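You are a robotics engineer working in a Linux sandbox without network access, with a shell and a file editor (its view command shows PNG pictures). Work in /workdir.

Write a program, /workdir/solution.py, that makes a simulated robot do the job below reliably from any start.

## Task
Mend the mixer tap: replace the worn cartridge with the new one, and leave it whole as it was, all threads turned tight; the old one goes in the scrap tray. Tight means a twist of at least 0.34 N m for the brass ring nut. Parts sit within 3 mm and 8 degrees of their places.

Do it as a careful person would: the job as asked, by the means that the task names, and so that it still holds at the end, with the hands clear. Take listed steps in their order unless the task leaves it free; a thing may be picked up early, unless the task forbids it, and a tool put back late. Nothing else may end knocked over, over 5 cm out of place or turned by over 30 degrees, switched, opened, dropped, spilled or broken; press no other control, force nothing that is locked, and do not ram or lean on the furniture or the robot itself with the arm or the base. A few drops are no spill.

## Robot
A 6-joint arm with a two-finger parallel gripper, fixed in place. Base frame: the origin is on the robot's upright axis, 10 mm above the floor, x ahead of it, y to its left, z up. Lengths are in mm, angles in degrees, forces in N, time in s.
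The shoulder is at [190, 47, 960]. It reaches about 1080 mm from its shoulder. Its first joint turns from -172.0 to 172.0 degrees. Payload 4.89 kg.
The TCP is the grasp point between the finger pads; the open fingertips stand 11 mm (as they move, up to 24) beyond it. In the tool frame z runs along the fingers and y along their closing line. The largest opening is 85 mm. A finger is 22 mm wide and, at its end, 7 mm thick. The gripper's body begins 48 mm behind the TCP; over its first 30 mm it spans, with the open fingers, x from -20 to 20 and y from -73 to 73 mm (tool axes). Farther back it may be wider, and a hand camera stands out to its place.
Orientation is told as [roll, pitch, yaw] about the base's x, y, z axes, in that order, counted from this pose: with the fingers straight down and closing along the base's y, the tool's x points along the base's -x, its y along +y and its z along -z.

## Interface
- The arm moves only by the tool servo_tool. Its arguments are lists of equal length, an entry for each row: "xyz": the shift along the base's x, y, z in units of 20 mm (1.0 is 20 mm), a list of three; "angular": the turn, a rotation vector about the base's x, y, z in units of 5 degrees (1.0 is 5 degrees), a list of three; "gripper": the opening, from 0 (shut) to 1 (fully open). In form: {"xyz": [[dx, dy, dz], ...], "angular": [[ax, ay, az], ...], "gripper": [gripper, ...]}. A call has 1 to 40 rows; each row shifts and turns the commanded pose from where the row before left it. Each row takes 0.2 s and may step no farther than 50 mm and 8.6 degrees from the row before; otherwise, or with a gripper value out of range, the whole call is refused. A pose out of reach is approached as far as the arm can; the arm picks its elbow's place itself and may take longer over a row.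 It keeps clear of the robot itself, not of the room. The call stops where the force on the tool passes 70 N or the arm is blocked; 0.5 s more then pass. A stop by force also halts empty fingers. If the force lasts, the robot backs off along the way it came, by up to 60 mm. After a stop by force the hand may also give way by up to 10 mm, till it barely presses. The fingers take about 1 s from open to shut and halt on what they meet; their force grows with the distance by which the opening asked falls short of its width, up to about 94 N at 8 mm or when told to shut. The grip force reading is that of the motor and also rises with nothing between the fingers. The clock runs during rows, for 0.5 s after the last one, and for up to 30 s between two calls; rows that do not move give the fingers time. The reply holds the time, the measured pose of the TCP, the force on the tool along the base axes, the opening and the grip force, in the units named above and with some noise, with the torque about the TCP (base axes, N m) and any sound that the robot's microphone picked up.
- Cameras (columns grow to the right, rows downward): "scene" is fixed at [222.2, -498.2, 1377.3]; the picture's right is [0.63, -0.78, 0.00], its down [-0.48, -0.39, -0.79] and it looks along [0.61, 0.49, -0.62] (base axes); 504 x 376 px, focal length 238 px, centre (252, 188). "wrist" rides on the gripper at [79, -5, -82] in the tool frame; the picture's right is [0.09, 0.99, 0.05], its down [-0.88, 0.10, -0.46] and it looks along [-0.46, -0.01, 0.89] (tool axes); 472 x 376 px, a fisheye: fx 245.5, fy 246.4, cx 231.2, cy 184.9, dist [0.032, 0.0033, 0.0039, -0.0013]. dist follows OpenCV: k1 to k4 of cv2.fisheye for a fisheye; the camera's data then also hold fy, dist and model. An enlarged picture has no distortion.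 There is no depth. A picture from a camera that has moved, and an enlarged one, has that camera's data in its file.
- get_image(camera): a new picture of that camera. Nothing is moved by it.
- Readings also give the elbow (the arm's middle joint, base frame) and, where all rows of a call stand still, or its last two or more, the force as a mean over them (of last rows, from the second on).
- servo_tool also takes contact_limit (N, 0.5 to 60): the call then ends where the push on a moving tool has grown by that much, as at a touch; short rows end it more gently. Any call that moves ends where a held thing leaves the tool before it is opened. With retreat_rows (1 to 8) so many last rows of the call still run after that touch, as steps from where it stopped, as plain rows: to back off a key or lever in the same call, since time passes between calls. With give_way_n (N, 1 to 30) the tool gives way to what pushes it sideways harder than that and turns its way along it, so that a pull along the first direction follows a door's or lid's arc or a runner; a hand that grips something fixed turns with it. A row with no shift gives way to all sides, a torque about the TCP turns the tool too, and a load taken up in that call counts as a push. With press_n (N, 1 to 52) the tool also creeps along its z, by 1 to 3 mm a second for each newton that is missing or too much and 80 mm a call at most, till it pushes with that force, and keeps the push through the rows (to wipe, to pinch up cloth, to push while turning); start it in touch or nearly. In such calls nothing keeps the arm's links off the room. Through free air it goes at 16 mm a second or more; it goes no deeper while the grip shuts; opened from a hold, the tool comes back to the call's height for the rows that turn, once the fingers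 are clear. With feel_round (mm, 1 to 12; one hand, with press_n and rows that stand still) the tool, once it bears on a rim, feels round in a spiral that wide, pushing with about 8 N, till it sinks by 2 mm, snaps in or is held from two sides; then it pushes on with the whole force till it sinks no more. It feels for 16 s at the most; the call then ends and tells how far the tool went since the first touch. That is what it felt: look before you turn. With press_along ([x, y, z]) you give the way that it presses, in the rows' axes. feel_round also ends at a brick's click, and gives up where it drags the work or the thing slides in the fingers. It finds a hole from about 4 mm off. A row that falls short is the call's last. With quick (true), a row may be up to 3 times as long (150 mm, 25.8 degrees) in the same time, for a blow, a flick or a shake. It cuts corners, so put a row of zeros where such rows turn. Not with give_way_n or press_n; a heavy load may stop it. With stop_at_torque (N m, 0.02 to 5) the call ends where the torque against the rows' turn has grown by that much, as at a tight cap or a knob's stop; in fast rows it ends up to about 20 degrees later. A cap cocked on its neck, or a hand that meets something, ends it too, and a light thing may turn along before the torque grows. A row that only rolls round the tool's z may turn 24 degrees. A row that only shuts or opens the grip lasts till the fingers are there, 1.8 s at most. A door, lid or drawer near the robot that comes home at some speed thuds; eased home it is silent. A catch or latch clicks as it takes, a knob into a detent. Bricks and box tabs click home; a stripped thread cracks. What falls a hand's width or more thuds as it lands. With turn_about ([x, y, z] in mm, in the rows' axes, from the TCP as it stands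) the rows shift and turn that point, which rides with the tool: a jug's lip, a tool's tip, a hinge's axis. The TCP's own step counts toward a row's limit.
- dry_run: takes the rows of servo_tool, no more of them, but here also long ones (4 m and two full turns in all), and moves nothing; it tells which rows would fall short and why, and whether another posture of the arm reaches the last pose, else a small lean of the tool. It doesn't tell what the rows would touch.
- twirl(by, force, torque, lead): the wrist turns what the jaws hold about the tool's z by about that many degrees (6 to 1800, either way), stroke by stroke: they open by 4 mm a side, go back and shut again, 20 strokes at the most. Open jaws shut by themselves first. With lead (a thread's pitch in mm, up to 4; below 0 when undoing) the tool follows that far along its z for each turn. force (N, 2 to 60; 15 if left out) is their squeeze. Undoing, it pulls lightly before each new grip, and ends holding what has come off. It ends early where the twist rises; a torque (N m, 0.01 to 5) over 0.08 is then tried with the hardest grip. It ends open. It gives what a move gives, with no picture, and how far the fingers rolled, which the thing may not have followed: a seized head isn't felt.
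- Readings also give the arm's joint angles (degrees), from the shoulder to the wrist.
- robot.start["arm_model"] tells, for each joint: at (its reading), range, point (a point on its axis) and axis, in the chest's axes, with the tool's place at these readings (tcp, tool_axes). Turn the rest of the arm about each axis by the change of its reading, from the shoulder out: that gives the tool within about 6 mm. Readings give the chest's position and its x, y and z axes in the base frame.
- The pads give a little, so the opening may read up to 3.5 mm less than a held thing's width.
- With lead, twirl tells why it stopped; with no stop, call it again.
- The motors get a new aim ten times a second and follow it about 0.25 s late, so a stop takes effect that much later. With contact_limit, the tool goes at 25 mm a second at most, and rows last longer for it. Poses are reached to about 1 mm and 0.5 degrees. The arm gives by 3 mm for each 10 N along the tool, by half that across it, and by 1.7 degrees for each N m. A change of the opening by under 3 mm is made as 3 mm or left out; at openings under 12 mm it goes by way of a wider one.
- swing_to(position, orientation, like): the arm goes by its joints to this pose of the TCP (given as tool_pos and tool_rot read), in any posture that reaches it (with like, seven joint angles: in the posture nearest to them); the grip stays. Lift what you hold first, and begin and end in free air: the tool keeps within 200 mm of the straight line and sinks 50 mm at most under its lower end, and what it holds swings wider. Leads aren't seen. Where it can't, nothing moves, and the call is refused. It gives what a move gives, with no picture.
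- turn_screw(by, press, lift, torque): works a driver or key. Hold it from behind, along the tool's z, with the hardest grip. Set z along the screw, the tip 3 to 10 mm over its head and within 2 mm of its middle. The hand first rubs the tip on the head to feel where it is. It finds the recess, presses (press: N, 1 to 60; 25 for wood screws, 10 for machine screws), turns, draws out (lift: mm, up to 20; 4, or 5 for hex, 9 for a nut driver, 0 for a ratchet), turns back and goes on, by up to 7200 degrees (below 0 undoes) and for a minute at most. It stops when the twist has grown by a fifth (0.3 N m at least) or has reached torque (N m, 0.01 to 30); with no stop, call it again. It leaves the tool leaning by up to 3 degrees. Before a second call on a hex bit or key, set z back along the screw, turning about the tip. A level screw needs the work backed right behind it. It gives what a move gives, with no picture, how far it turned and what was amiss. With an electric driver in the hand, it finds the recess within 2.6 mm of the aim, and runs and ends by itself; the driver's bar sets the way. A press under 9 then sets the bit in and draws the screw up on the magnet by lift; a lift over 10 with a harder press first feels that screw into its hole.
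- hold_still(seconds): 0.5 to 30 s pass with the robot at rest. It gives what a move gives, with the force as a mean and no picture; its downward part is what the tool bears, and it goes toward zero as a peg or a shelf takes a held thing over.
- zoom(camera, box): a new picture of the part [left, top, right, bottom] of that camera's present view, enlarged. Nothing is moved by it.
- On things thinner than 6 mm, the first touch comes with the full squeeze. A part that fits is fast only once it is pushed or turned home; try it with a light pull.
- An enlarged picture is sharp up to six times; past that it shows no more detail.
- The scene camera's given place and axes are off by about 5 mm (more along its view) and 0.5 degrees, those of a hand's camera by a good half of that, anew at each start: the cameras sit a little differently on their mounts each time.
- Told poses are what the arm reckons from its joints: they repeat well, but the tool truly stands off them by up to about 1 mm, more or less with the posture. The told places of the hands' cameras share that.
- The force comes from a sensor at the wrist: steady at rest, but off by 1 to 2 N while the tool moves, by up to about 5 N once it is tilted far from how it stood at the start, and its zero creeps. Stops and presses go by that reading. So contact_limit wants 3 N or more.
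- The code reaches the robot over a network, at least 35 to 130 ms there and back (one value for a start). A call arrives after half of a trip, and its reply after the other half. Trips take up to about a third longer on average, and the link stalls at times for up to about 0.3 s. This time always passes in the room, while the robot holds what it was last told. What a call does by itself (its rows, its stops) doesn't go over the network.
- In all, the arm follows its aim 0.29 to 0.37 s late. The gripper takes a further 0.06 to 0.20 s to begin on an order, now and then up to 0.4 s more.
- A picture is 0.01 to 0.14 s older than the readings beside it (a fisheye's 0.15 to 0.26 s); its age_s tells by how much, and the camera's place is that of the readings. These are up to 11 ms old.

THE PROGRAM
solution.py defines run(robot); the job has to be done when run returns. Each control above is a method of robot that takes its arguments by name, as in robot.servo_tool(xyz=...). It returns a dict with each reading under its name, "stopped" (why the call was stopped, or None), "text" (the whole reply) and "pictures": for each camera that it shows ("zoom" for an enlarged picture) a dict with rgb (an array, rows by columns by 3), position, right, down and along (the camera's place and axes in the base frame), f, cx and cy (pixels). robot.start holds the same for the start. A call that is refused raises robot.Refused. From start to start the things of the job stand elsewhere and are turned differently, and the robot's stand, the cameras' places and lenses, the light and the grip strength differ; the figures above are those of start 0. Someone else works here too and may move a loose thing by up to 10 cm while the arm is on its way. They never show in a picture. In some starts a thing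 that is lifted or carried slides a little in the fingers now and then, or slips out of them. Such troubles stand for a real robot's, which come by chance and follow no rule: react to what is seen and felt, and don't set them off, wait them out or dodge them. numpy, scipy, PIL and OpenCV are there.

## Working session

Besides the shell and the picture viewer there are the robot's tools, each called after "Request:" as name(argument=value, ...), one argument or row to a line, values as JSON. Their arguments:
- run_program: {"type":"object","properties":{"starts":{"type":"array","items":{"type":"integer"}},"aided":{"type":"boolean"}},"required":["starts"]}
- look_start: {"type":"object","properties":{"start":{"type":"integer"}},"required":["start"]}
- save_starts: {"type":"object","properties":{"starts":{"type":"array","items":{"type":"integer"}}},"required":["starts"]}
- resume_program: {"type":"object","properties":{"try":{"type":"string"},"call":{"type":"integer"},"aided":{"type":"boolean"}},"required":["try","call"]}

Start 0 reads:
clock: 0.0
tool_pos: [317.6, -315.9, 1154.4]
tool_rot: [0.0, -0.1, 0.1]
ft_force: [0.1, -0.2, -0.1]
torque: [0.02, 0.01, 0.01]
grip_width: 85.1
grip_force: 0.1
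joint angles: [-70.0, -14.5, 0.0, 100.8, 86.3, 89.9, -70.1]
elbow: [30.0, 102.1, 1371.8]
chest position: [-0.0, 0.0, 959.8]
chest axes: [[1.0, 0.0004, 0.0], [-0.0004, 1.0, 0.0], [0.0, 0.0, 1.0]]
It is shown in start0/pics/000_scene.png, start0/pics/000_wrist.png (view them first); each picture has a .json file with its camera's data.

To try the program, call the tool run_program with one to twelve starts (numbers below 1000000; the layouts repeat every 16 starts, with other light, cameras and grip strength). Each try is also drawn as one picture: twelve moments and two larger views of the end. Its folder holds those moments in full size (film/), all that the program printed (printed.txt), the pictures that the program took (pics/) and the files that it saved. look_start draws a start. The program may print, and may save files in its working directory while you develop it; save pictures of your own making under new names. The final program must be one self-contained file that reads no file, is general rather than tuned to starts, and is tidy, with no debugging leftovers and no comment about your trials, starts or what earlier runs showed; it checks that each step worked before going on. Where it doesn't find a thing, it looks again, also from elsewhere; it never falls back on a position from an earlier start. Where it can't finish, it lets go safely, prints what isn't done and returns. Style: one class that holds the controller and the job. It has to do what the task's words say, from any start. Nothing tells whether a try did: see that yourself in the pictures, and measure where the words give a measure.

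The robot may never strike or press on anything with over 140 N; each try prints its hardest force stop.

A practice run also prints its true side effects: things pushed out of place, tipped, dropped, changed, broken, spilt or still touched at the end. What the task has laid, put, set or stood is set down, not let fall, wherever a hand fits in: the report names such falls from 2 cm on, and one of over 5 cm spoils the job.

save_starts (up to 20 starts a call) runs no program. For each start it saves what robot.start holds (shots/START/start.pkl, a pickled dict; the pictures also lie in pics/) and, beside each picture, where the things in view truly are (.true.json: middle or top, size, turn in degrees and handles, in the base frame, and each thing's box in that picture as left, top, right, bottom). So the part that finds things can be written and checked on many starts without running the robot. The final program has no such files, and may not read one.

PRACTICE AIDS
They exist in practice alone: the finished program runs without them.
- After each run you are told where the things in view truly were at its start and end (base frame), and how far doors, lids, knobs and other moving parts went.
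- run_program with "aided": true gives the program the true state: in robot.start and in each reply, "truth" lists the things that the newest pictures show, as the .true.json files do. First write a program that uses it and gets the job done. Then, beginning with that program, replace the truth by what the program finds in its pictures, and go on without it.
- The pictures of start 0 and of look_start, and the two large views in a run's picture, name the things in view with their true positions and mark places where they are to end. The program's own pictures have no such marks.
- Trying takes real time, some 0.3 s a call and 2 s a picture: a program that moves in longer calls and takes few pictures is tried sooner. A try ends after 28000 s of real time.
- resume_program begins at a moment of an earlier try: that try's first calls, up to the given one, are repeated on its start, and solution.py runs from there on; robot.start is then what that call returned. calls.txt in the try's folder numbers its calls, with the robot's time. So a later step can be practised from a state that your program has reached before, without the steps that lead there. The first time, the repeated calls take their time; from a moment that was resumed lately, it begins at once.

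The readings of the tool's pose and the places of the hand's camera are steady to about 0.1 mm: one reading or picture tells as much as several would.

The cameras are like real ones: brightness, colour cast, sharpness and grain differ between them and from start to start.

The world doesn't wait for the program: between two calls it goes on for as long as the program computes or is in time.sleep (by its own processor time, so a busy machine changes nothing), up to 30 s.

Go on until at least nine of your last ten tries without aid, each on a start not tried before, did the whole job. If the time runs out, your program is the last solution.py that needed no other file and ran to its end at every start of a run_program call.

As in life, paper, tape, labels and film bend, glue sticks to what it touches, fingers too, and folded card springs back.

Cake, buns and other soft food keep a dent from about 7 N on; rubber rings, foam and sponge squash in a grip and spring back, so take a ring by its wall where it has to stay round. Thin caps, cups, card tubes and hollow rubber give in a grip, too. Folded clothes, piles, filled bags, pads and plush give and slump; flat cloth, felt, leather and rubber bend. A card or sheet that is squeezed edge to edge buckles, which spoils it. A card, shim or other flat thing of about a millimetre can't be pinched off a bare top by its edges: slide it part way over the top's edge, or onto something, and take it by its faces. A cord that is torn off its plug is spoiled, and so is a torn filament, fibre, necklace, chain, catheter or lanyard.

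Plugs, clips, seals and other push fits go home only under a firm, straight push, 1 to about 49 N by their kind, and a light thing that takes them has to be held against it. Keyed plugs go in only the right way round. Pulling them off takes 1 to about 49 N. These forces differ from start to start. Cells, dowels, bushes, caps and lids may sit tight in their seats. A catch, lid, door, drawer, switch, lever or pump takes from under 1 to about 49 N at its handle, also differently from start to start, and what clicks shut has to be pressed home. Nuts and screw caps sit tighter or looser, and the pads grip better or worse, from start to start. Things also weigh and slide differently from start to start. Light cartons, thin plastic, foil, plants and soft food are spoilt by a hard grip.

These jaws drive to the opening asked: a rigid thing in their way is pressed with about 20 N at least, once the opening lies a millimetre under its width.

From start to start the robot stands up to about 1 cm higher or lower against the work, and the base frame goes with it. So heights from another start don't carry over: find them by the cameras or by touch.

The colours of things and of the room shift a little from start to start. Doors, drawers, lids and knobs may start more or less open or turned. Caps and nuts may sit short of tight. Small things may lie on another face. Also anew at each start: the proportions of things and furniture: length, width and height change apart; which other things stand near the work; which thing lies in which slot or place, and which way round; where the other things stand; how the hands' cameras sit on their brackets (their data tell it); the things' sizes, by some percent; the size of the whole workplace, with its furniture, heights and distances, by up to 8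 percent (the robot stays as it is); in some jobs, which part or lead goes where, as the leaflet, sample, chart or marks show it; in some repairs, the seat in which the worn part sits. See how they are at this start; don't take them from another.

```bash
cd /workdir; ls -laR . | head -50; cat start0/pics/*.json; nproc; python3 -c "import cv2, numpy, scipy; print(cv2.__version__, numpy.__version__, scipy.__version__)"
```

```text
.:
total 16
drwxr-xr-x  4 agent agent 4096 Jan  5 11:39 .
drwxr-xr-x 22 root  root  4096 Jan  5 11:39 ..
drwxr-xr-x  2 agent agent 4096 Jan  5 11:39 pics
drwxr-xr-x  3 agent agent 4096 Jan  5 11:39 start0

./pics:
total 8
drwxr-xr-x 2 agent agent 4096 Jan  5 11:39 .
drwxr-xr-x 4 agent agent 4096 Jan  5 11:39 ..

./start0:
total 12
drwxr-xr-x 3 agent agent 4096 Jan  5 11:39 .
drwxr-xr-x 4 agent agent 4096 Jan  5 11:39 ..
drwxr-xr-x 2 agent agent 4096 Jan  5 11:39 pics

./start0/pics:
total 488
drwxr-xr-x 2 agent agent   4096 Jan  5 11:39 .
drwxr-xr-x 3 agent agent   4096 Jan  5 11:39 ..
-rw-r--r-- 1 agent agent    194 Jan  1  1970 000_scene.json
-rw-r--r-- 1 agent agent 247049 Jan  1  1970 000_scene.png
-rw-r--r-- 1 agent agent    273 Jan  1  1970 000_wrist.json
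-rw-r--r-- 1 agent agent 229574 Jan  1  1970 000_wrist.png
{"position": [222.2, -498.2, 1377.3], "right": [0.6263, -0.7796, 0.0], "down": [-0.48, -0.3856, -0.788], "along": [0.6143, 0.4935, -0.6157], "f": 237.5, "cx": 252.0, "cy": 188.0, "age_s": 0.046}{"position": [238.9, -320.5, 1235.3], "right": [-0.0893, 0.9947, -0.0515], "down": [0.8804, 0.103, 0.4629], "along": [0.4658, -0.0041, -0.8849], "f": 245.5, "cx": 231.2, "cy": 184.9, "fy": 246.4, "dist": [0.032, 0.0033, 0.0039, -0.0013], "model": "fisheye", "age_s": 0.243}2
4.12.0 2.3.5 1.16.1
```

View /workdir/start0/pics/000_scene.png

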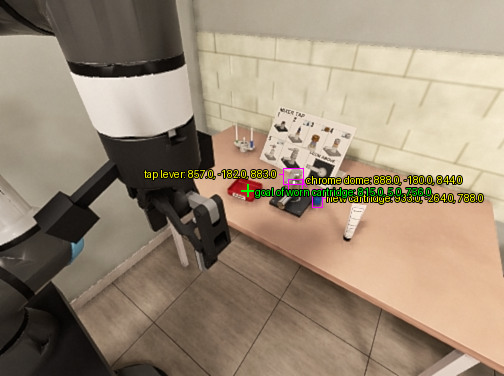

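View /workdir/start0/pics/000_wrist.png

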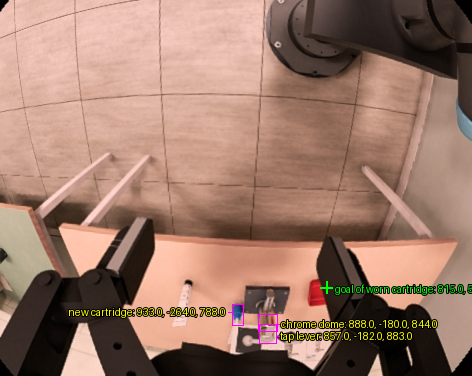

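Request:
save_starts(
  starts=[0,1,2,3,4,5,6,7,8,9,10,11,12,13,14,15],
)

```text
shots/0: start.pkl, pics/000_scene.true.json, pics/000_wrist.true.json
shots/1: start.pkl, pics/000_scene.true.json, pics/000_wrist.true.json
shots/2: start.pkl, pics/000_scene.true.json, pics/000_wrist.true.json
shots/3: start.pkl, pics/000_scene.true.json, pics/000_wrist.true.json
shots/4: start.pkl, pics/000_scene.true.json, pics/000_wrist.true.json
shots/5: start.pkl, pics/000_scene.true.json, pics/000_wrist.true.json
shots/6: start.pkl, pics/000_scene.true.json, pics/000_wrist.true.json
shots/7: start.pkl, pics/000_scene.true.json, pics/000_wrist.true.json
shots/8: start.pkl, pics/000_scene.true.json, pics/000_wrist.true.json
shots/9: start.pkl, pics/000_scene.true.json, pics/000_wrist.true.json
shots/10: start.pkl, pics/000_scene.true.json, pics/000_wrist.true.json
shots/11: start.pkl, pics/000_scene.true.json, pics/000_wrist.true.json
shots/12: start.pkl, pics/000_scene.true.json, pics/000_wrist.true.json
shots/13: start.pkl, pics/000_scene.true.json, pics/000_wrist.true.json
shots/14: start.pkl, pics/000_scene.true.json, pics/000_wrist.true.json
shots/15: start.pkl, pics/000_scene.true.json, pics/000_wrist.true.json
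```

Request:
look_start(
  start=1,
)

```text
clock: 0.0
tool_pos: [265.9, -506.0, 1025.4]
tool_rot: [0.0, 0.0, 0.0]
ft_force: [-0.1, 0.3, 0.0]
torque: [-0.04, -0.01, 0.0]
grip_width: 85.1
grip_force: 0.0
joint angles: [-82.1, 7.4, 0.0, 99.6, 106.9, 90.0, -82.0]
elbow: [74.1, -52.9, 1382.0]
chest position: [0.1, 0.2, 959.9]
chest axes: [[1.0, 0.0003, 0.0], [-0.0003, 1.0, 0.0], [0.0, 0.0, 1.0]]
pictures: runs/002_start1/pics/000_scene.png, runs/002_start1/pics/000_wrist.png
```

```bash
cd /workdir; cat shots/0/pics/000_scene.true.json; echo; cat shots/0/pics/000_wrist.true.json; echo; python3 -c "
import pickle
d=pickle.load(open('shots/0/start.pkl','rb'))
for k,v in d.items():
    if k!='pictures': print(k,':',v)
for k,v in d['pictures'].items(): print(k,{a:(b if a!='rgb' else b.shape) for a,b in v.items()})
"; ls shots/0/pics
```

```text
{"time_s": 0.0, "things": [{"name": "new cartridge", "centre": [933.0, -264.0, 788.0], "size": [38.0, 34.0, 72.0], "yaw": -32.0, "tilt": 0, "foot_top_z": [752.0, 823.0], "box": [312, 189, 322, 207]}, {"name": "chrome dome", "centre": [888.0, -180.0, 844.0], "size": [51.0, 51.0, 38.0], "yaw": -86.0, "tilt": 0, "foot_top_z": [825.0, 863.0], "box": [288, 179, 302, 191]}, {"name": "tap lever", "centre": [857.0, -182.0, 883.0], "size": [44.0, 106.0, 33.0], "yaw": -86.0, "tilt": 0, "foot_top_z": [867.0, 900.0], "box": [283, 168, 303, 184]}, {"name": "scrap", "top": [815.0, 5.0, 756.0], "size": [113.0, 100.0], "yaw": -78.0}]}
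{"time_s": 0.0, "things": [{"name": "new cartridge", "centre": [933.0, -264.0, 788.0], "size": [38.0, 34.0, 72.0], "yaw": -32.0, "tilt": 0, "foot_top_z": [752.0, 823.0], "box": [232, 304, 243, 325]}, {"name": "chrome dome", "centre": [888.0, -180.0, 844.0], "size": [51.0, 51.0, 38.0], "yaw": -86.0, "tilt": 0, "foot_top_z": [825.0, 863.0], "box": [258, 314, 277, 331]}, {"name": "tap lever", "centre": [857.0, -182.0, 883.0], "size": [44.0, 106.0, 33.0], "yaw": -86.0, "tilt": 0, "foot_top_z": [867.0, 900.0], "box": [259, 324, 276, 343]}, {"name": "scrap", "top": [815.0, 5.0, 756.0], "size": [113.0, 100.0], "yaw": -78.0}]}
stopped : None
text : clock: 0.0
tool_pos: [317.6, -315.9, 1154.4]
tool_rot: [0.0, -0.1, 0.1]
ft_force: [0.1, -0.2, -0.1]
torque: [0.02, 0.01, 0.01]
grip_width: 85.1
grip_force: 0.1
joint angles: [-70.0, -14.5, 0.0, 100.8, 86.3, 89.9, -70.1]
elbow: [30.0, 102.1, 1371.8]
chest position: [-0.0, 0.0, 959.8]
chest axes: [[1.0, 0.0004, 0.0], [-0.0004, 1.0, 0.0], [0.0, 0.0, 1.0]]
clock : 0.0
tool_pos : [317.6, -315.9, 1154.4]
tool_rot : [0.0, -0.1, 0.1]
ft_force : [0.1, -0.2, -0.1]
torque : [0.02, 0.01, 0.01]
grip_width : 85.1
grip_force : 0.1
joint angles : [-70.0, -14.5, 0.0, 100.8, 86.3, 89.9, -70.1]
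elbow : [30.0, 102.1, 1371.8]
chest position : [-0.0, 0.0, 959.8]
chest axes : [[1.0, 0.0004, 0.0], [-0.0004, 1.0, 0.0], [0.0, 0.0, 1.0]]
arm_model : {'at': [-70.04, -14.45, 0.0, 100.81, 86.34, 89.93, -70.12], 'range': [[-170.0, 170.0], [-95.0, 112.0], [0.0, 0.0], [2.0, 164.0], [-66.0, 273.0], [-170.0, 170.0], [-175.0, 175.0]], 'point': [[60.0, 0.0, 0.0], [189.7, 47.1, 0.0], [189.7, 47.1, 0.0], [30.4, 102.1, 411.6], [163.9, -265.6, 436.4], [283.3, -222.3, 436.4], [317.5, -316.2, 336.4]], 'axis': [[0.0, 0.0, 1.0], [0.9399, 0.3414, 0.0], [0.0, 0.0, 0.0], [0.9399, 0.3414, 0.0], [-0.9399, -0.3414, 0.0], [-0.3414, 0.9399, 0.0003], [0.001, 0.0007, -1.0]], 'slides': [False, False, False, False, False, False, False], 'tcp': [317.7, -316.1, 194.4], 'tool_axes': [[-1.0, -0.0014, -0.001], [-0.0014, 1.0, 0.0007], [0.001, 0.0007, -1.0]]}
scene {'position': array([ 222.2, -498.2, 1377.3]), 'right': array([ 0.6263, -0.7796,  0.    ]), 'down': array([-0.48  , -0.3856, -0.788 ]), 'along': array([ 0.6143,  0.4935, -0.6157]), 'f': 237.5, 'cx': 252.0, 'cy': 188.0, 'age_s': 0.046, 'rgb': (376, 504, 3)}
wrist {'position': array([ 238.9, -320.5, 1235.3]), 'right': array([-0.0893,  0.9947, -0.0515]), 'down': array([0.8804, 0.103 , 0.4629]), 'along': array([ 0.4658, -0.0041, -0.8849]), 'f': 245.5, 'cx': 231.2, 'cy': 184.9, 'fy': 246.4, 'dist': array([ 0.032 ,  0.0033,  0.0039, -0.0013]), 'model': 'fisheye', 'age_s': 0.243, 'rgb': (376, 472, 3)}
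000_scene.json
000_scene.png
000_scene.true.json
000_wrist.json
000_wrist.png
000_wrist.true.json
```

View /workdir/runs/002_start1/pics/000_scene.png

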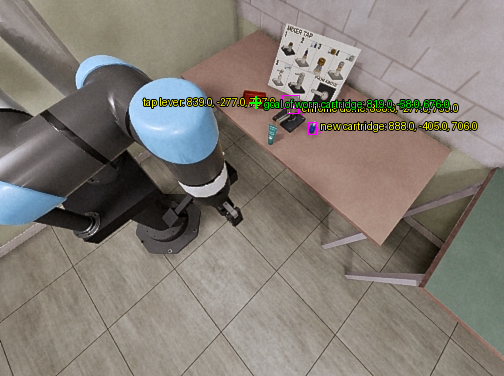

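```bash
cd /workdir; python3 -c "
import pickle,json,numpy as np
from PIL import Image
ims=[];imw=[]
for s in range(16):
    d=pickle.load(open(f'shots/{s}/start.pkl','rb'))
    print(s,d['tool_pos'],d['tool_rot'],d['joint angles'],d['pictures']['scene']['position'],d['pictures']['scene']['f'], d['chest position'])
    seen={}
    for c in ['scene','wrist']:
        for t in json.load(open(f'shots/{s}/pics/000_{c}.true.json'))['things']:
            seen.setdefault(t['name'],[t,[]])[1].append(c)
    for n,(t,c) in seen.items():
        print('    ',n,t.get('centre',t.get('top')),t['size'],t['yaw'],t.get('tilt'),t.get('foot_top_z'),c)
    ims.append(d['pictures']['scene']['rgb']);imw.append(d['pictures']['wrist']['rgb'])
Image.fromarray(np.vstack([np.hstack(ims[i*4:i*4+4]) for i in range(4)])).save('pics/all_scene.png')
Image.fromarray(np.vstack([np.hstack(imw[i*4:i*4+4]) for i in range(4)])).save('pics/all_wrist.png')
"
```

```text
0 [317.6, -315.9, 1154.4] [0.0, -0.1, 0.1] [-70.0, -14.5, 0.0, 100.8, 86.3, 89.9, -70.1] [ 222.2 -498.2 1377.3] 237.5 [-0.0, 0.0, 959.8]
     new cartridge [933.0, -264.0, 788.0] [38.0, 34.0, 72.0] -32.0 0 [752.0, 823.0] ['scene', 'wrist']
     chrome dome [888.0, -180.0, 844.0] [51.0, 51.0, 38.0] -86.0 0 [825.0, 863.0] ['scene', 'wrist']
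     tap lever [857.0, -182.0, 883.0] [44.0, 106.0, 33.0] -86.0 0 [867.0, 900.0] ['scene', 'wrist']
     scrap [815.0, 5.0, 756.0] [113.0, 100.0] -78.0 None None ['scene', 'wrist']
1 [265.9, -506.0, 1025.4] [0.0, 0.0, 0.0] [-82.1, 7.4, 0.0, 99.6, 106.9, 90.0, -82.0] [ 220.9 -649.  1451.5] 190.2 [0.1, 0.2, 959.9]
     new cartridge [888.0, -405.0, 706.0] [36.0, 31.0, 68.0] 177.0 0 [672.0, 740.0] ['scene', 'wrist']
     chrome dome [868.0, -277.0, 759.0] [48.0, 48.0, 36.0] -90.0 0 [741.0, 778.0] ['scene', 'wrist']
     tap lever [839.0, -277.0, 797.0] [41.0, 99.0, 31.0] -90.0 0 [781.0, 812.0] ['scene', 'wrist']
     scrap [819.0, -58.0, 676.0] [120.0, 92.0] -53.0 None None ['scene', 'wrist']
2 [306.6, -315.0, 1108.8] [-0.1, 0.1, -0.1] [-71.4, -15.7, 0.0, 108.4, 92.8, 90.1, -71.3] [ 400.2 -647.1 1379.7] 236.7 [-0.0, -0.0, 959.9]
     new cartridge [848.0, -347.0, 776.0] [43.0, 37.0, 80.0] -172.0 0 [736.0, 816.0] ['scene', 'wrist']
     chrome dome [728.0, -351.0, 839.0] [57.0, 57.0, 43.0] -91.0 0 [818.0, 860.0] ['scene', 'wrist']
     tap lever [694.0, -350.0, 883.0] [49.0, 118.0, 36.0] -91.0 0 [865.0, 901.0] ['scene', 'wrist']
     scrap [720.0, -43.0, 741.0] [123.0, 113.0] -82.0 None None ['scene', 'wrist']
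3 [-38.2, -558.6, 1192.5] [0.0, -0.2, 0.0] [-113.7, 8.6, 0.0, 73.4, 81.9, 89.8, -113.8] [ 219.8 -649.5 1622.4] 211.7 [-0.2, -0.0, 960.2]
     new cartridge [28.0, -814.0, 872.0] [42.0, 37.0, 79.0] 175.0 0 [832.0, 912.0] ['scene', 'wrist']
     chrome dome [195.0, -736.0, 934.0] [56.0, 56.0, 42.0] -140.0 0 [913.0, 955.0] ['scene', 'wrist']
     tap lever [173.0, -710.0, 978.0] [49.0, 118.0, 36.0] -140.0 0 [960.0, 996.0] ['scene', 'wrist']
     scrap [405.0, -557.0, 836.0] [136.0, 108.0] -180.0 None None ['scene', 'wrist']
4 [524.7, -165.6, 1050.1] [0.0, 0.0, 0.0] [-35.4, -0.8, 0.0, 104.5, 103.8, 90.0, -35.4] [  51.   647.4 1280.9] 223.6 [0.0, -0.0, 959.9]
     new cartridge [708.0, 91.0, 692.0] [39.0, 34.0, 76.0] -11.0 0 [655.0, 730.0] ['scene', 'wrist']
     chrome dome [667.0, 307.0, 751.0] [52.0, 52.0, 40.0] -47.0 0 [731.0, 772.0] ['scene', 'wrist']
     tap lever [644.0, 286.0, 793.0] [45.0, 109.0, 34.0] -47.0 0 [776.0, 810.0] ['scene', 'wrist']
     scrap [482.0, 443.0, 658.0] [116.0, 93.0] -35.0 None None ['scene', 'wrist']
5 [335.4, -533.7, 1009.3] [-0.1, 0.0, 0.0] [-75.6, 15.2, 0.0, 92.4, 107.7, 90.0, -75.6] [ 401.7  497.1 1267.6] 223.2 [0.1, -0.1, 960.0]
     new cartridge [978.0, -161.0, 682.0] [36.0, 31.0, 71.0] -79.0 0 [646.0, 717.0] ['scene', 'wrist']
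     chrome dome [851.0, -225.0, 737.0] [48.0, 48.0, 38.0] -91.0 0 [718.0, 756.0] ['scene', 'wrist']
     tap lever [822.0, -225.0, 776.0] [41.0, 100.0, 32.0] -91.0 0 [760.0, 792.0] ['scene', 'wrist']
     scrap [886.0, -11.0, 650.0] [120.0, 92.0] -68.0 None None ['scene', 'wrist']
6 [482.1, -10.6, 1234.9] [0.0, -0.1, 0.0] [-19.9, -10.7, 0.0, 86.1, 75.4, 90.0, -19.9] [  52.2 -498.4 1619.6] 191.2 [0.1, 0.1, 960.0]
     new cartridge [835.0, -343.0, 869.0] [42.0, 37.0, 78.0] -45.0 0 [830.0, 908.0] ['scene', 'wrist']
     chrome dome [824.0, -214.0, 932.0] [56.0, 56.0, 42.0] -90.0 0 [911.0, 952.0] ['scene', 'wrist']
     tap lever [790.0, -214.0, 973.0] [48.0, 116.0, 36.0] -90.0 0 [956.0, 991.0] ['scene', 'wrist']
     scrap [826.0, -1.0, 834.0] [129.0, 111.0] -102.0 None None ['scene', 'wrist']
7 [585.5, 274.2, 1053.0] [0.0, 0.0, -0.1] [14.5, 12.7, 0.0, 89.0, 101.7, 90.0, 14.6] [  51.8 -497.8 1308.3] 250.1 [0.0, 0.1, 960.0]
     new cartridge [682.0, -378.0, 722.0] [37.0, 33.0, 73.0] 136.0 0 [686.0, 758.0] ['scene', 'wrist']
     chrome dome [791.0, -218.0, 779.0] [50.0, 50.0, 39.0] -89.0 0 [759.0, 798.0] ['scene', 'wrist']
     tap lever [761.0, -219.0, 819.0] [43.0, 104.0, 33.0] -89.0 0 [802.0, 835.0] ['scene', 'wrist']
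     scrap [780.0, 8.0, 689.0] [121.0, 99.0] -112.0 None None ['scene', 'wrist']
     stain powder tub [883.0, 233.0, 747.0] [107.0, 107.0, 123.0] 148.0 0 [686.0, 809.0] ['scene', 'wrist']
8 [572.5, -117.0, 1152.3] [0.0, 0.0, 0.0] [-27.6, 2.2, 0.0, 86.4, 88.6, 90.0, -27.6] [  51.7  497.1 1384.8] 210.9 [-0.1, -0.1, 959.8]
     new cartridge [856.0, -470.0, 798.0] [36.0, 32.0, 68.0] 158.0 0 [764.0, 831.0] ['scene', 'wrist']
     chrome dome [821.0, -303.0, 851.0] [48.0, 48.0, 36.0] -93.0 0 [833.0, 869.0] ['scene', 'wrist']
     tap lever [792.0, -302.0, 888.0] [41.0, 100.0, 31.0] -93.0 0 [872.0, 903.0] ['scene', 'wrist']
     scrap [741.0, -24.0, 768.0] [114.0, 93.0] -56.0 None None ['scene', 'wrist']
     scrap tray [741.0, -24.0, 778.0] [119.0, 99.0, 29.0] -56.0 0 [764.0, 792.0] ['scene', 'wrist']
9 [460.6, -377.0, 953.8] [0.0, 0.0, 0.0] [-57.4, 11.6, 0.0, 105.8, 117.4, 90.0, -57.4] [ 403.  -649.5 1415.7] 242.9 [0.1, 0.1, 960.0]
     new cartridge [715.0, -322.0, 676.0] [38.0, 33.0, 71.0] -92.0 0 [640.0, 711.0] ['scene', 'wrist']
     chrome dome [814.0, -216.0, 731.0] [50.0, 50.0, 38.0] -85.0 0 [712.0, 750.0] ['scene', 'wrist']
     tap lever [783.0, -219.0, 770.0] [43.0, 104.0, 32.0] -85.0 0 [754.0, 786.0] ['scene', 'wrist']
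     scrap [789.0, 45.0, 644.0] [108.0, 89.0] -99.0 None None ['scene', 'wrist']
     tropical insect spray can [648.0, -161.0, 709.0] [35.0, 35.0, 137.0] 37.0 0 [640.0, 777.0] ['scene', 'wrist']
10 [390.6, 204.3, 950.7] [0.0, 0.0, 0.0] [11.5, -11.0, 0.0, 129.1, 118.1, 90.0, 11.5] [  53.  -498.6 1277.5] 220.9 [0.0, -0.1, 960.1]
     new cartridge [848.0, -200.0, 693.0] [39.0, 34.0, 70.0] -166.0 0 [658.0, 728.0] ['scene', 'wrist']
     chrome dome [793.0, -101.0, 747.0] [52.0, 52.0, 37.0] -87.0 0 [729.0, 766.0] ['scene', 'wrist']
     tap lever [762.0, -103.0, 786.0] [45.0, 109.0, 32.0] -87.0 0 [770.0, 801.0] ['scene', 'wrist']
     scrap [630.0, 16.0, 662.0] [124.0, 95.0] -87.0 None None ['scene', 'wrist']
     scrap tray [630.0, 16.0, 672.0] [130.0, 101.0, 27.0] -87.0 0 [658.0, 685.0] ['scene', 'wrist']
11 [528.9, 132.8, 1126.7] [0.0, -0.1, 0.0] [-0.2, -3.2, 0.0, 95.5, 92.4, 90.0, -0.1] [ 399.3 -498.4 1580. ] 205.8 [0.0, -0.1, 960.0]
     new cartridge [785.0, -380.0, 819.0] [41.0, 36.0, 77.0] 99.0 0 [780.0, 857.0] ['scene', 'wrist']
     chrome dome [821.0, -234.0, 879.0] [55.0, 55.0, 41.0] -93.0 0 [859.0, 900.0] ['scene', 'wrist']
     tap lever [788.0, -232.0, 922.0] [48.0, 115.0, 35.0] -93.0 0 [904.0, 939.0] ['scene', 'wrist']
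     scrap [716.0, 47.0, 784.0] [127.0, 112.0] -48.0 None None ['scene', 'wrist']
     scrap tray [716.0, 47.0, 794.0] [133.0, 119.0, 28.0] -48.0 0 [780.0, 808.0] ['scene', 'wrist']
12 [544.3, -31.3, 1128.4] [0.1, 0.0, 0.1] [-19.8, -3.4, 0.0, 95.4, 91.9, 89.9, -19.9] [  51.5 -497.9 1444.5] 222.9 [-0.0, 0.1, 960.1]
     new cartridge [816.0, -418.0, 843.0] [41.0, 36.0, 77.0] 163.0 0 [804.0, 881.0] ['scene', 'wrist']
     chrome dome [788.0, -321.0, 903.0] [55.0, 55.0, 41.0] -86.0 0 [882.0, 923.0] ['scene', 'wrist']
     tap lever [755.0, -324.0, 945.0] [47.0, 114.0, 35.0] -86.0 0 [928.0, 963.0] ['scene', 'wrist']
     scrap [766.0, -77.0, 809.0] [125.0, 118.0] -109.0 None None ['scene', 'wrist']
     scrap tray [766.0, -77.0, 820.0] [131.0, 125.0, 31.0] -109.0 0 [804.0, 835.0] ['scene', 'wrist']
13 [421.7, -267.3, 1067.7] [0.0, 0.0, 0.0] [-53.8, -7.6, 0.0, 108.1, 100.5, 90.0, -53.8] [  51.5 -499.6 1508.5] 227.1 [-0.1, 0.1, 960.1]
     new cartridge [453.0, -510.0, 764.0] [38.0, 34.0, 72.0] -58.0 0 [728.0, 800.0] ['scene', 'wrist']
     chrome dome [689.0, -446.0, 820.0] [51.0, 51.0, 38.0] -174.0 0 [801.0, 839.0] ['scene', 'wrist']
     tap lever [686.0, -415.0, 860.0] [44.0, 106.0, 33.0] -174.0 0 [843.0, 876.0] ['scene', 'wrist']
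     scrap [854.0, -346.0, 732.0] [113.0, 95.0] -150.0 None None ['scene', 'wrist']
     stain powder tub [375.0, -312.0, 791.0] [109.0, 109.0, 125.0] 53.0 0 [728.0, 853.0] ['scene', 'wrist']
14 [189.3, -424.9, 1121.2] [0.0, 0.0, 0.0] [-90.7, -9.2, 0.0, 101.6, 92.3, 90.0, -90.7] [  52.9 -649.3 1498.9] 245.9 [0.0, -0.0, 960.0]
     new cartridge [606.0, -545.0, 754.0] [37.0, 32.0, 66.0] -12.0 0 [721.0, 787.0] ['scene', 'wrist']
     chrome dome [722.0, -296.0, 806.0] [49.0, 49.0, 35.0] -90.0 0 [788.0, 823.0] ['scene', 'wrist']
     tap lever [692.0, -296.0, 842.0] [43.0, 103.0, 30.0] -90.0 0 [827.0, 857.0] ['scene', 'wrist']
     scrap [613.0, -169.0, 725.0] [107.0, 92.0] -71.0 None None ['scene', 'wrist']
15 [393.1, -433.8, 1009.5] [0.0, 0.0, -0.1] [-66.7, 8.1, 0.0, 101.1, 109.3, 90.0, -66.6] [ 401.5  497.5 1469.5] 200.6 [-0.0, 0.0, 960.1]
     new cartridge [774.0, -302.0, 720.0] [39.0, 34.0, 71.0] 25.0 0 [685.0, 756.0] ['scene', 'wrist']
     chrome dome [771.0, -157.0, 776.0] [52.0, 52.0, 38.0] -87.0 0 [757.0, 795.0] ['scene', 'wrist']
     tap lever [739.0, -159.0, 815.0] [45.0, 109.0, 32.0] -87.0 0 [799.0, 831.0] ['scene', 'wrist']
     scrap [711.0, 86.0, 689.0] [110.0, 97.0] -68.0 None None ['scene', 'wrist']
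```

View /workdir/pics/all_scene.png

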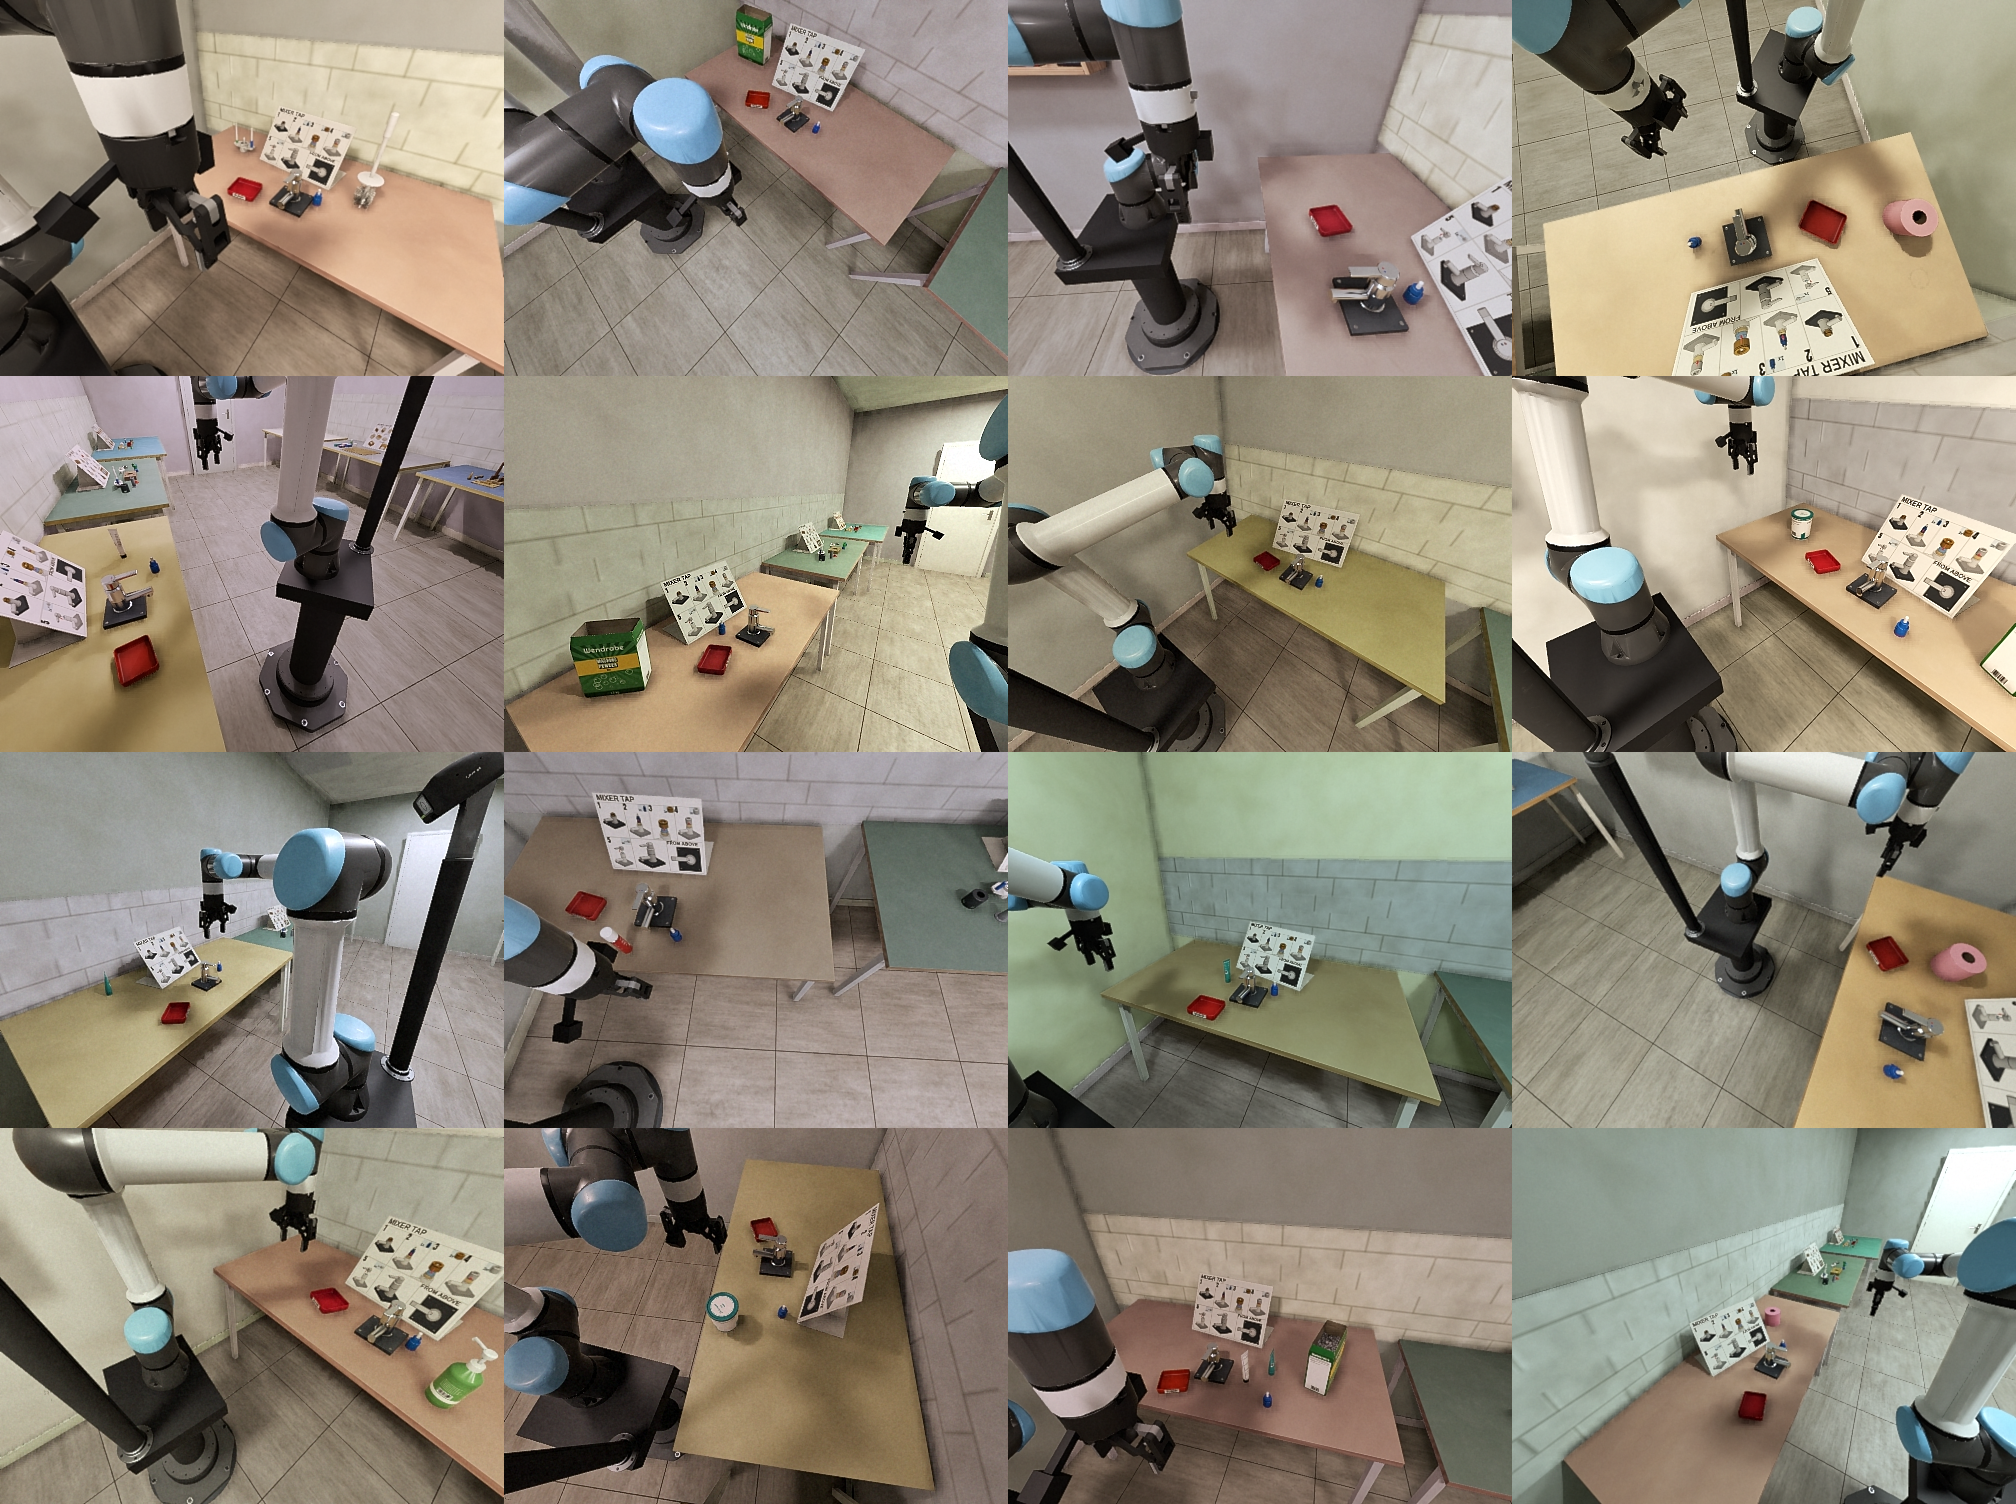

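View /workdir/pics/all_wrist.png

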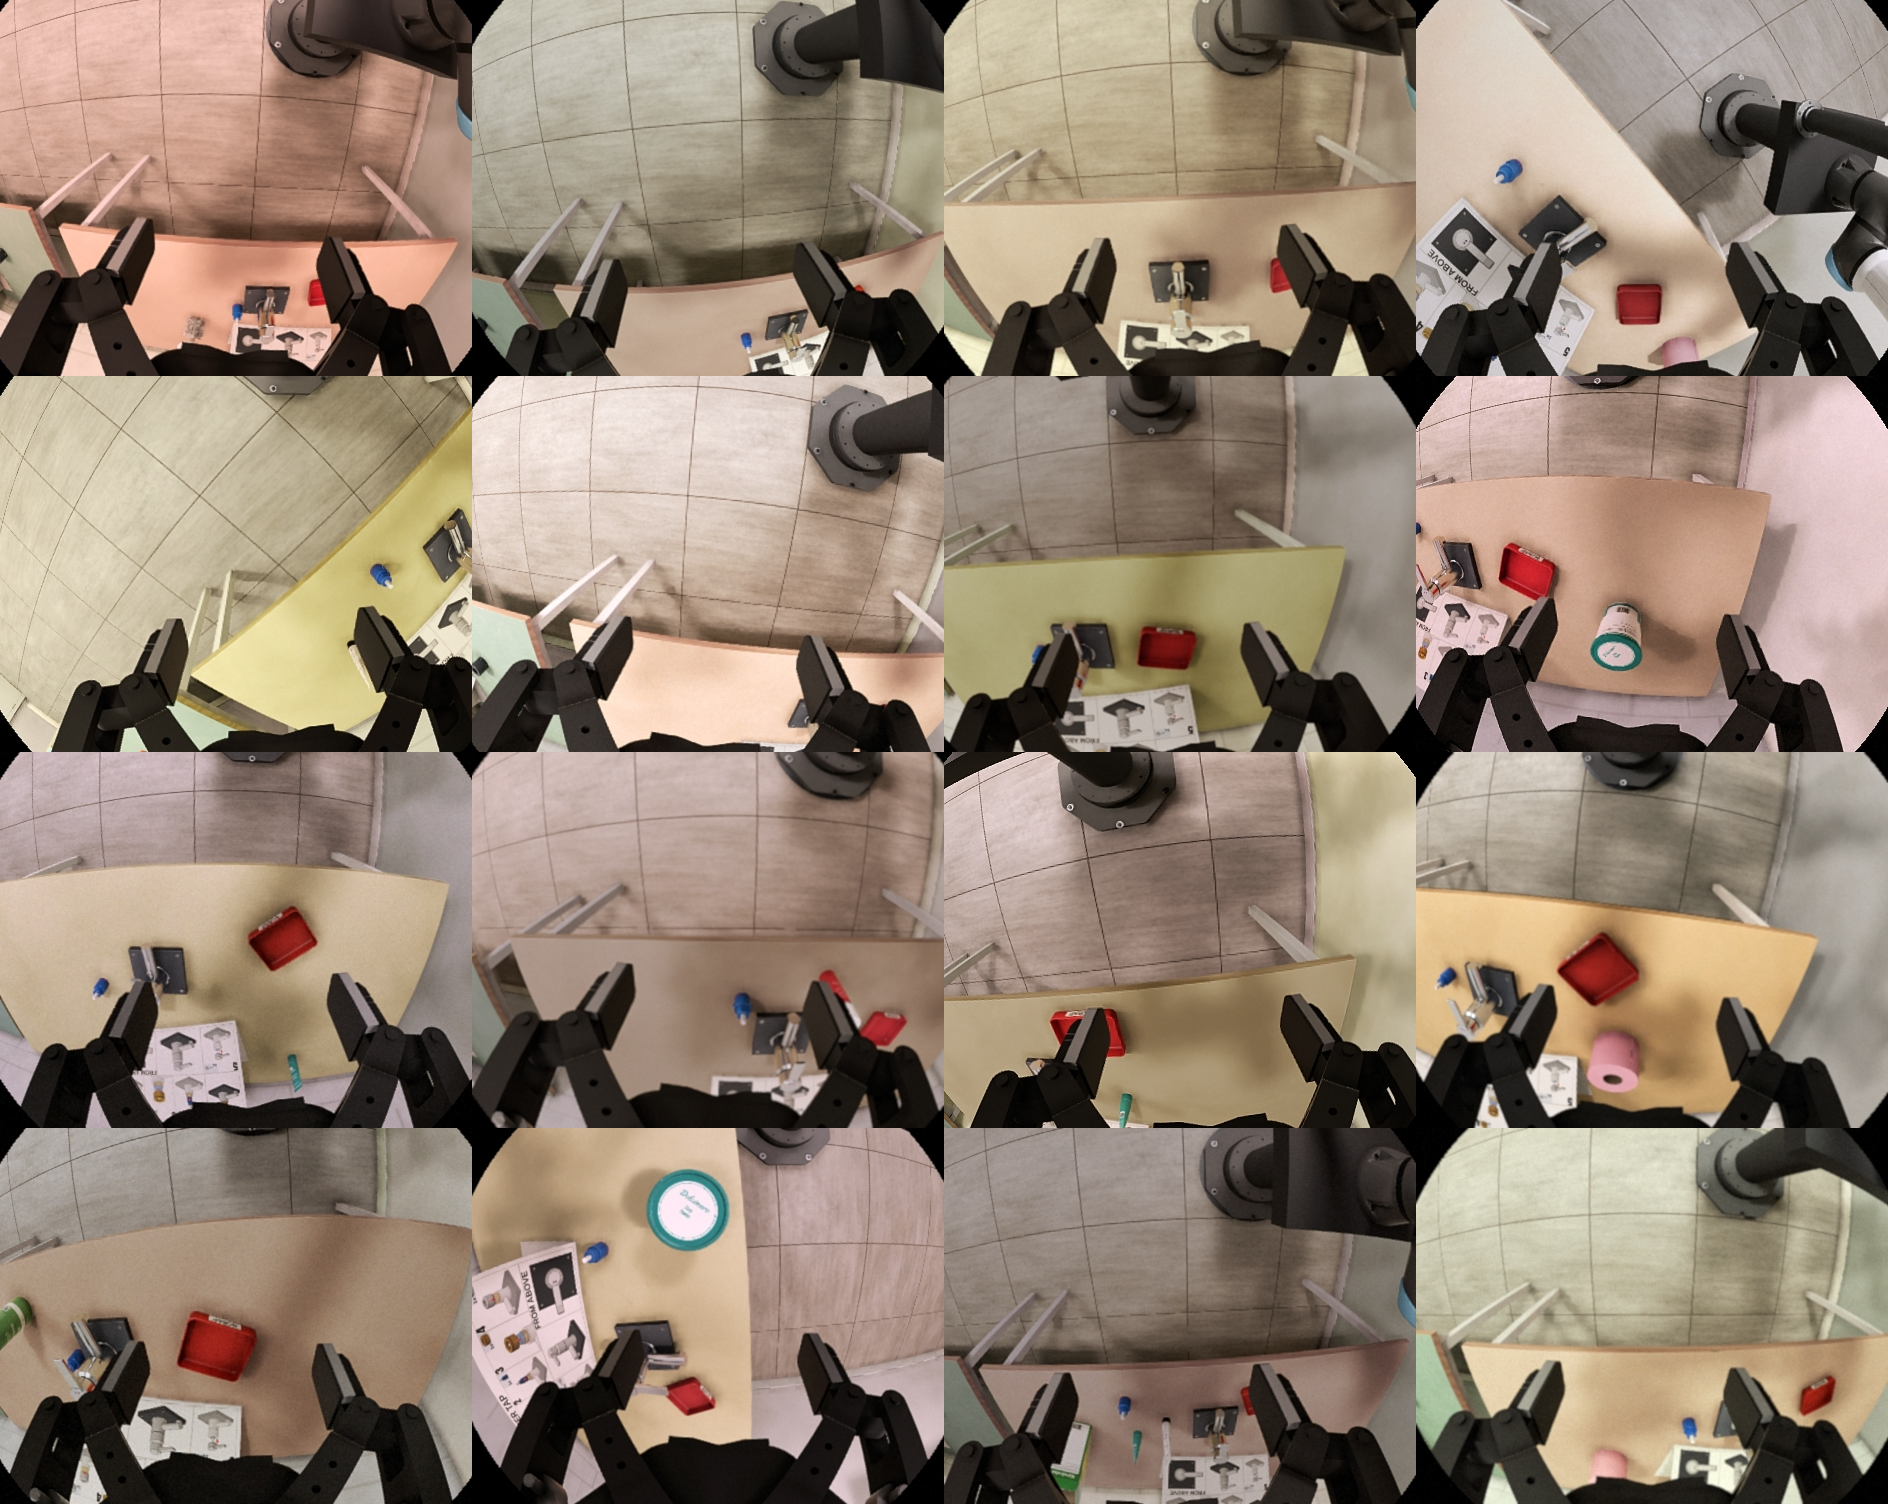

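```bash
mkdir -p /workdir/dev; cd /workdir; cat > dev/base.py <<'EOF'
import numpy as np, cv2, pickle
from scipy.spatial.transform import Rotation as Rot
R0 = np.diag([-1.0, 1.0, -1.0])
def rot_of(rpy): return Rot.from_euler('xyz', rpy, degrees=True).as_matrix() @ R0
def project(cam, P):
    d = np.atleast_2d(np.asarray(P, float)) - cam['position']
    x, y, z = d @ cam['right'], d @ cam['down'], d @ cam['along']
    if cam.get('model') == 'fisheye':
        r = np.hypot(x, y) + 1e-9; t = np.arctan2(r, z); k = cam['dist']
        td = t * (1 + k[0]*t**2 + k[1]*t**4 + k[2]*t**6 + k[3]*t**8)
        u, v = x/r*td, y/r*td
    else:
        u, v = x/z, y/z
    return np.stack([cam['cx'] + cam['f']*u, cam['cy'] + cam.get('fy', cam['f'])*v], -1)
class Ctl:
    def __init__(s, robot):
        s.r = robot; s.last = robot.start
        s.p = np.array(s.last['tool_pos'], float); s.R = rot_of(s.last['tool_rot']); s.g = min(1, s.last['grip_width']/85)
        s.n = 0; s.truth = {}; s.note(s.last)
    def note(s, rep):
        for t in rep.get('truth', []) or []:
            s.truth[t['name']] = t
    def show(s, tag, rep):
        print(tag, '|', rep['text'].split('joint angles')[0].replace('\n', ' '), '| stopped:', rep.get('stopped'), '|', rep['text'].split('chest axes')[-1].split('\n', 1)[1:] )
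    def sync(s):
        s.p = np.array(s.last['tool_pos'], float); s.R = rot_of(s.last['tool_rot'])
    def move(s, p=None, rpy=None, g=None, step=30, astep=8, tag='move', pad=0, **kw):
        p = s.p if p is None else np.array(p, float)
        R = s.R if rpy is None else rot_of(rpy)
        if g is not None: s.g = g/85
        d = p - s.p; w = Rot.from_matrix(R @ s.R.T).as_rotvec(degrees=True)
        n = int(max(1, np.ceil(np.linalg.norm(d)/step), np.ceil(np.linalg.norm(w)/astep)))
        rows = [(d/n/20, w/n/5)]*n + [(np.zeros(3), np.zeros(3))]*pad
        for i in range(0, len(rows), 40):
            rr = rows[i:i+40]
            s.last = s.r.servo_tool(xyz=[a.tolist() for a, b in rr], angular=[b.tolist() for a, b in rr], gripper=[s.g]*len(rr), **kw)
            s.note(s.last)
            if s.last['stopped']: break
        s.p, s.R = p, R
        if s.last['stopped']: s.sync()
        s.show(tag + str(np.round(p, 1)), s.last)
        return s.last
    def call(s, name, **kw):
        s.last = getattr(s.r, name)(**kw); s.note(s.last); s.sync(); s.show(name + str(kw), s.last); return s.last
    def pic(s, cam='wrist', name=None):
        rep = s.r.get_image(camera=cam); s.note(rep); c = rep['pictures'][cam]
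        if name: s.save(name, c, rep)
        return c
    def save(s, name, c, rep):
        c = dict(c); c['truth'] = rep.get('truth'); c['tool_pos'] = s.last['tool_pos']; c['tool_rot'] = s.last['tool_rot']
        pickle.dump(c, open(name + '.pkl', 'wb')); cv2.imwrite(name + '.png', c['rgb'][..., ::-1])
    def zoom(s, P, half_mm, name, cam='wrist', c=None):
        c = c or s.pic(cam)
        u, v = project(c, P)[0]; h = half_mm*c['f']/np.linalg.norm(np.array(P) - c['position'])
        H, W = c['rgb'].shape[:2]
        box = [int(max(0, u-h)), int(max(0, v-h)), int(min(W, u+h)), int(min(H, v+h))]
        rep = s.r.zoom(camera=cam, box=box); s.note(rep); z = rep['pictures']['zoom']
        print('zoom', name, box, z['rgb'].shape, {k: (np.round(v, 3).tolist() if k != 'model' else v) for k, v in z.items() if k != 'rgb'})
        s.save(name, z, rep); return z
EOF
cat > dev/e1.py <<'EOF'
def run(robot):
    c = Ctl(robot)
    print(c.truth)
    T = np.array(c.truth['chrome dome']['centre']); N = np.array(c.truth['new cartridge']['centre'])
    c.zoom(T + [150, 0, 80], 250, 'leaf_scene', 'scene')
    c.move([T[0]-130, T[1], 1080], [0, -20, 0])
    w = c.pic(name='w0')
    c.zoom(T + [150, 0, 80], 200, 'leaf', c=w)
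    c.zoom(T, 100, 'tap0', c=w)
    c.move([T[0]-30, T[1], 980], [0, 0, 0])
    w = c.pic(name='w1')
    c.zoom(T, 100, 'tap1', c=w)
    c.move([T[0], T[1]+60, 960], [0, 0, -90])
    w = c.pic(name='w2')
    c.zoom(T, 100, 'tap2', c=w)
    c.move([T[0]-10, T[1]+120, 880], [-40, 0, 0])
    c.move([T[0]-30, T[1], 980], [0, 0, 0])
    c.move([N[0]-50, N[1]-50, 980], [0, 0, 45])
    c.move([N[0]-50, N[1]-50, 850], [0, 0, 45])
    w = c.pic(name='w3')
    c.zoom(N, 50, 'new', c=w)
    print(c.truth)
EOF
sed -i '/\[-40, 0, 0\]/d' dev/e1.py
cat dev/base.py dev/e1.py > solution.py
```

```text
(no output)
```

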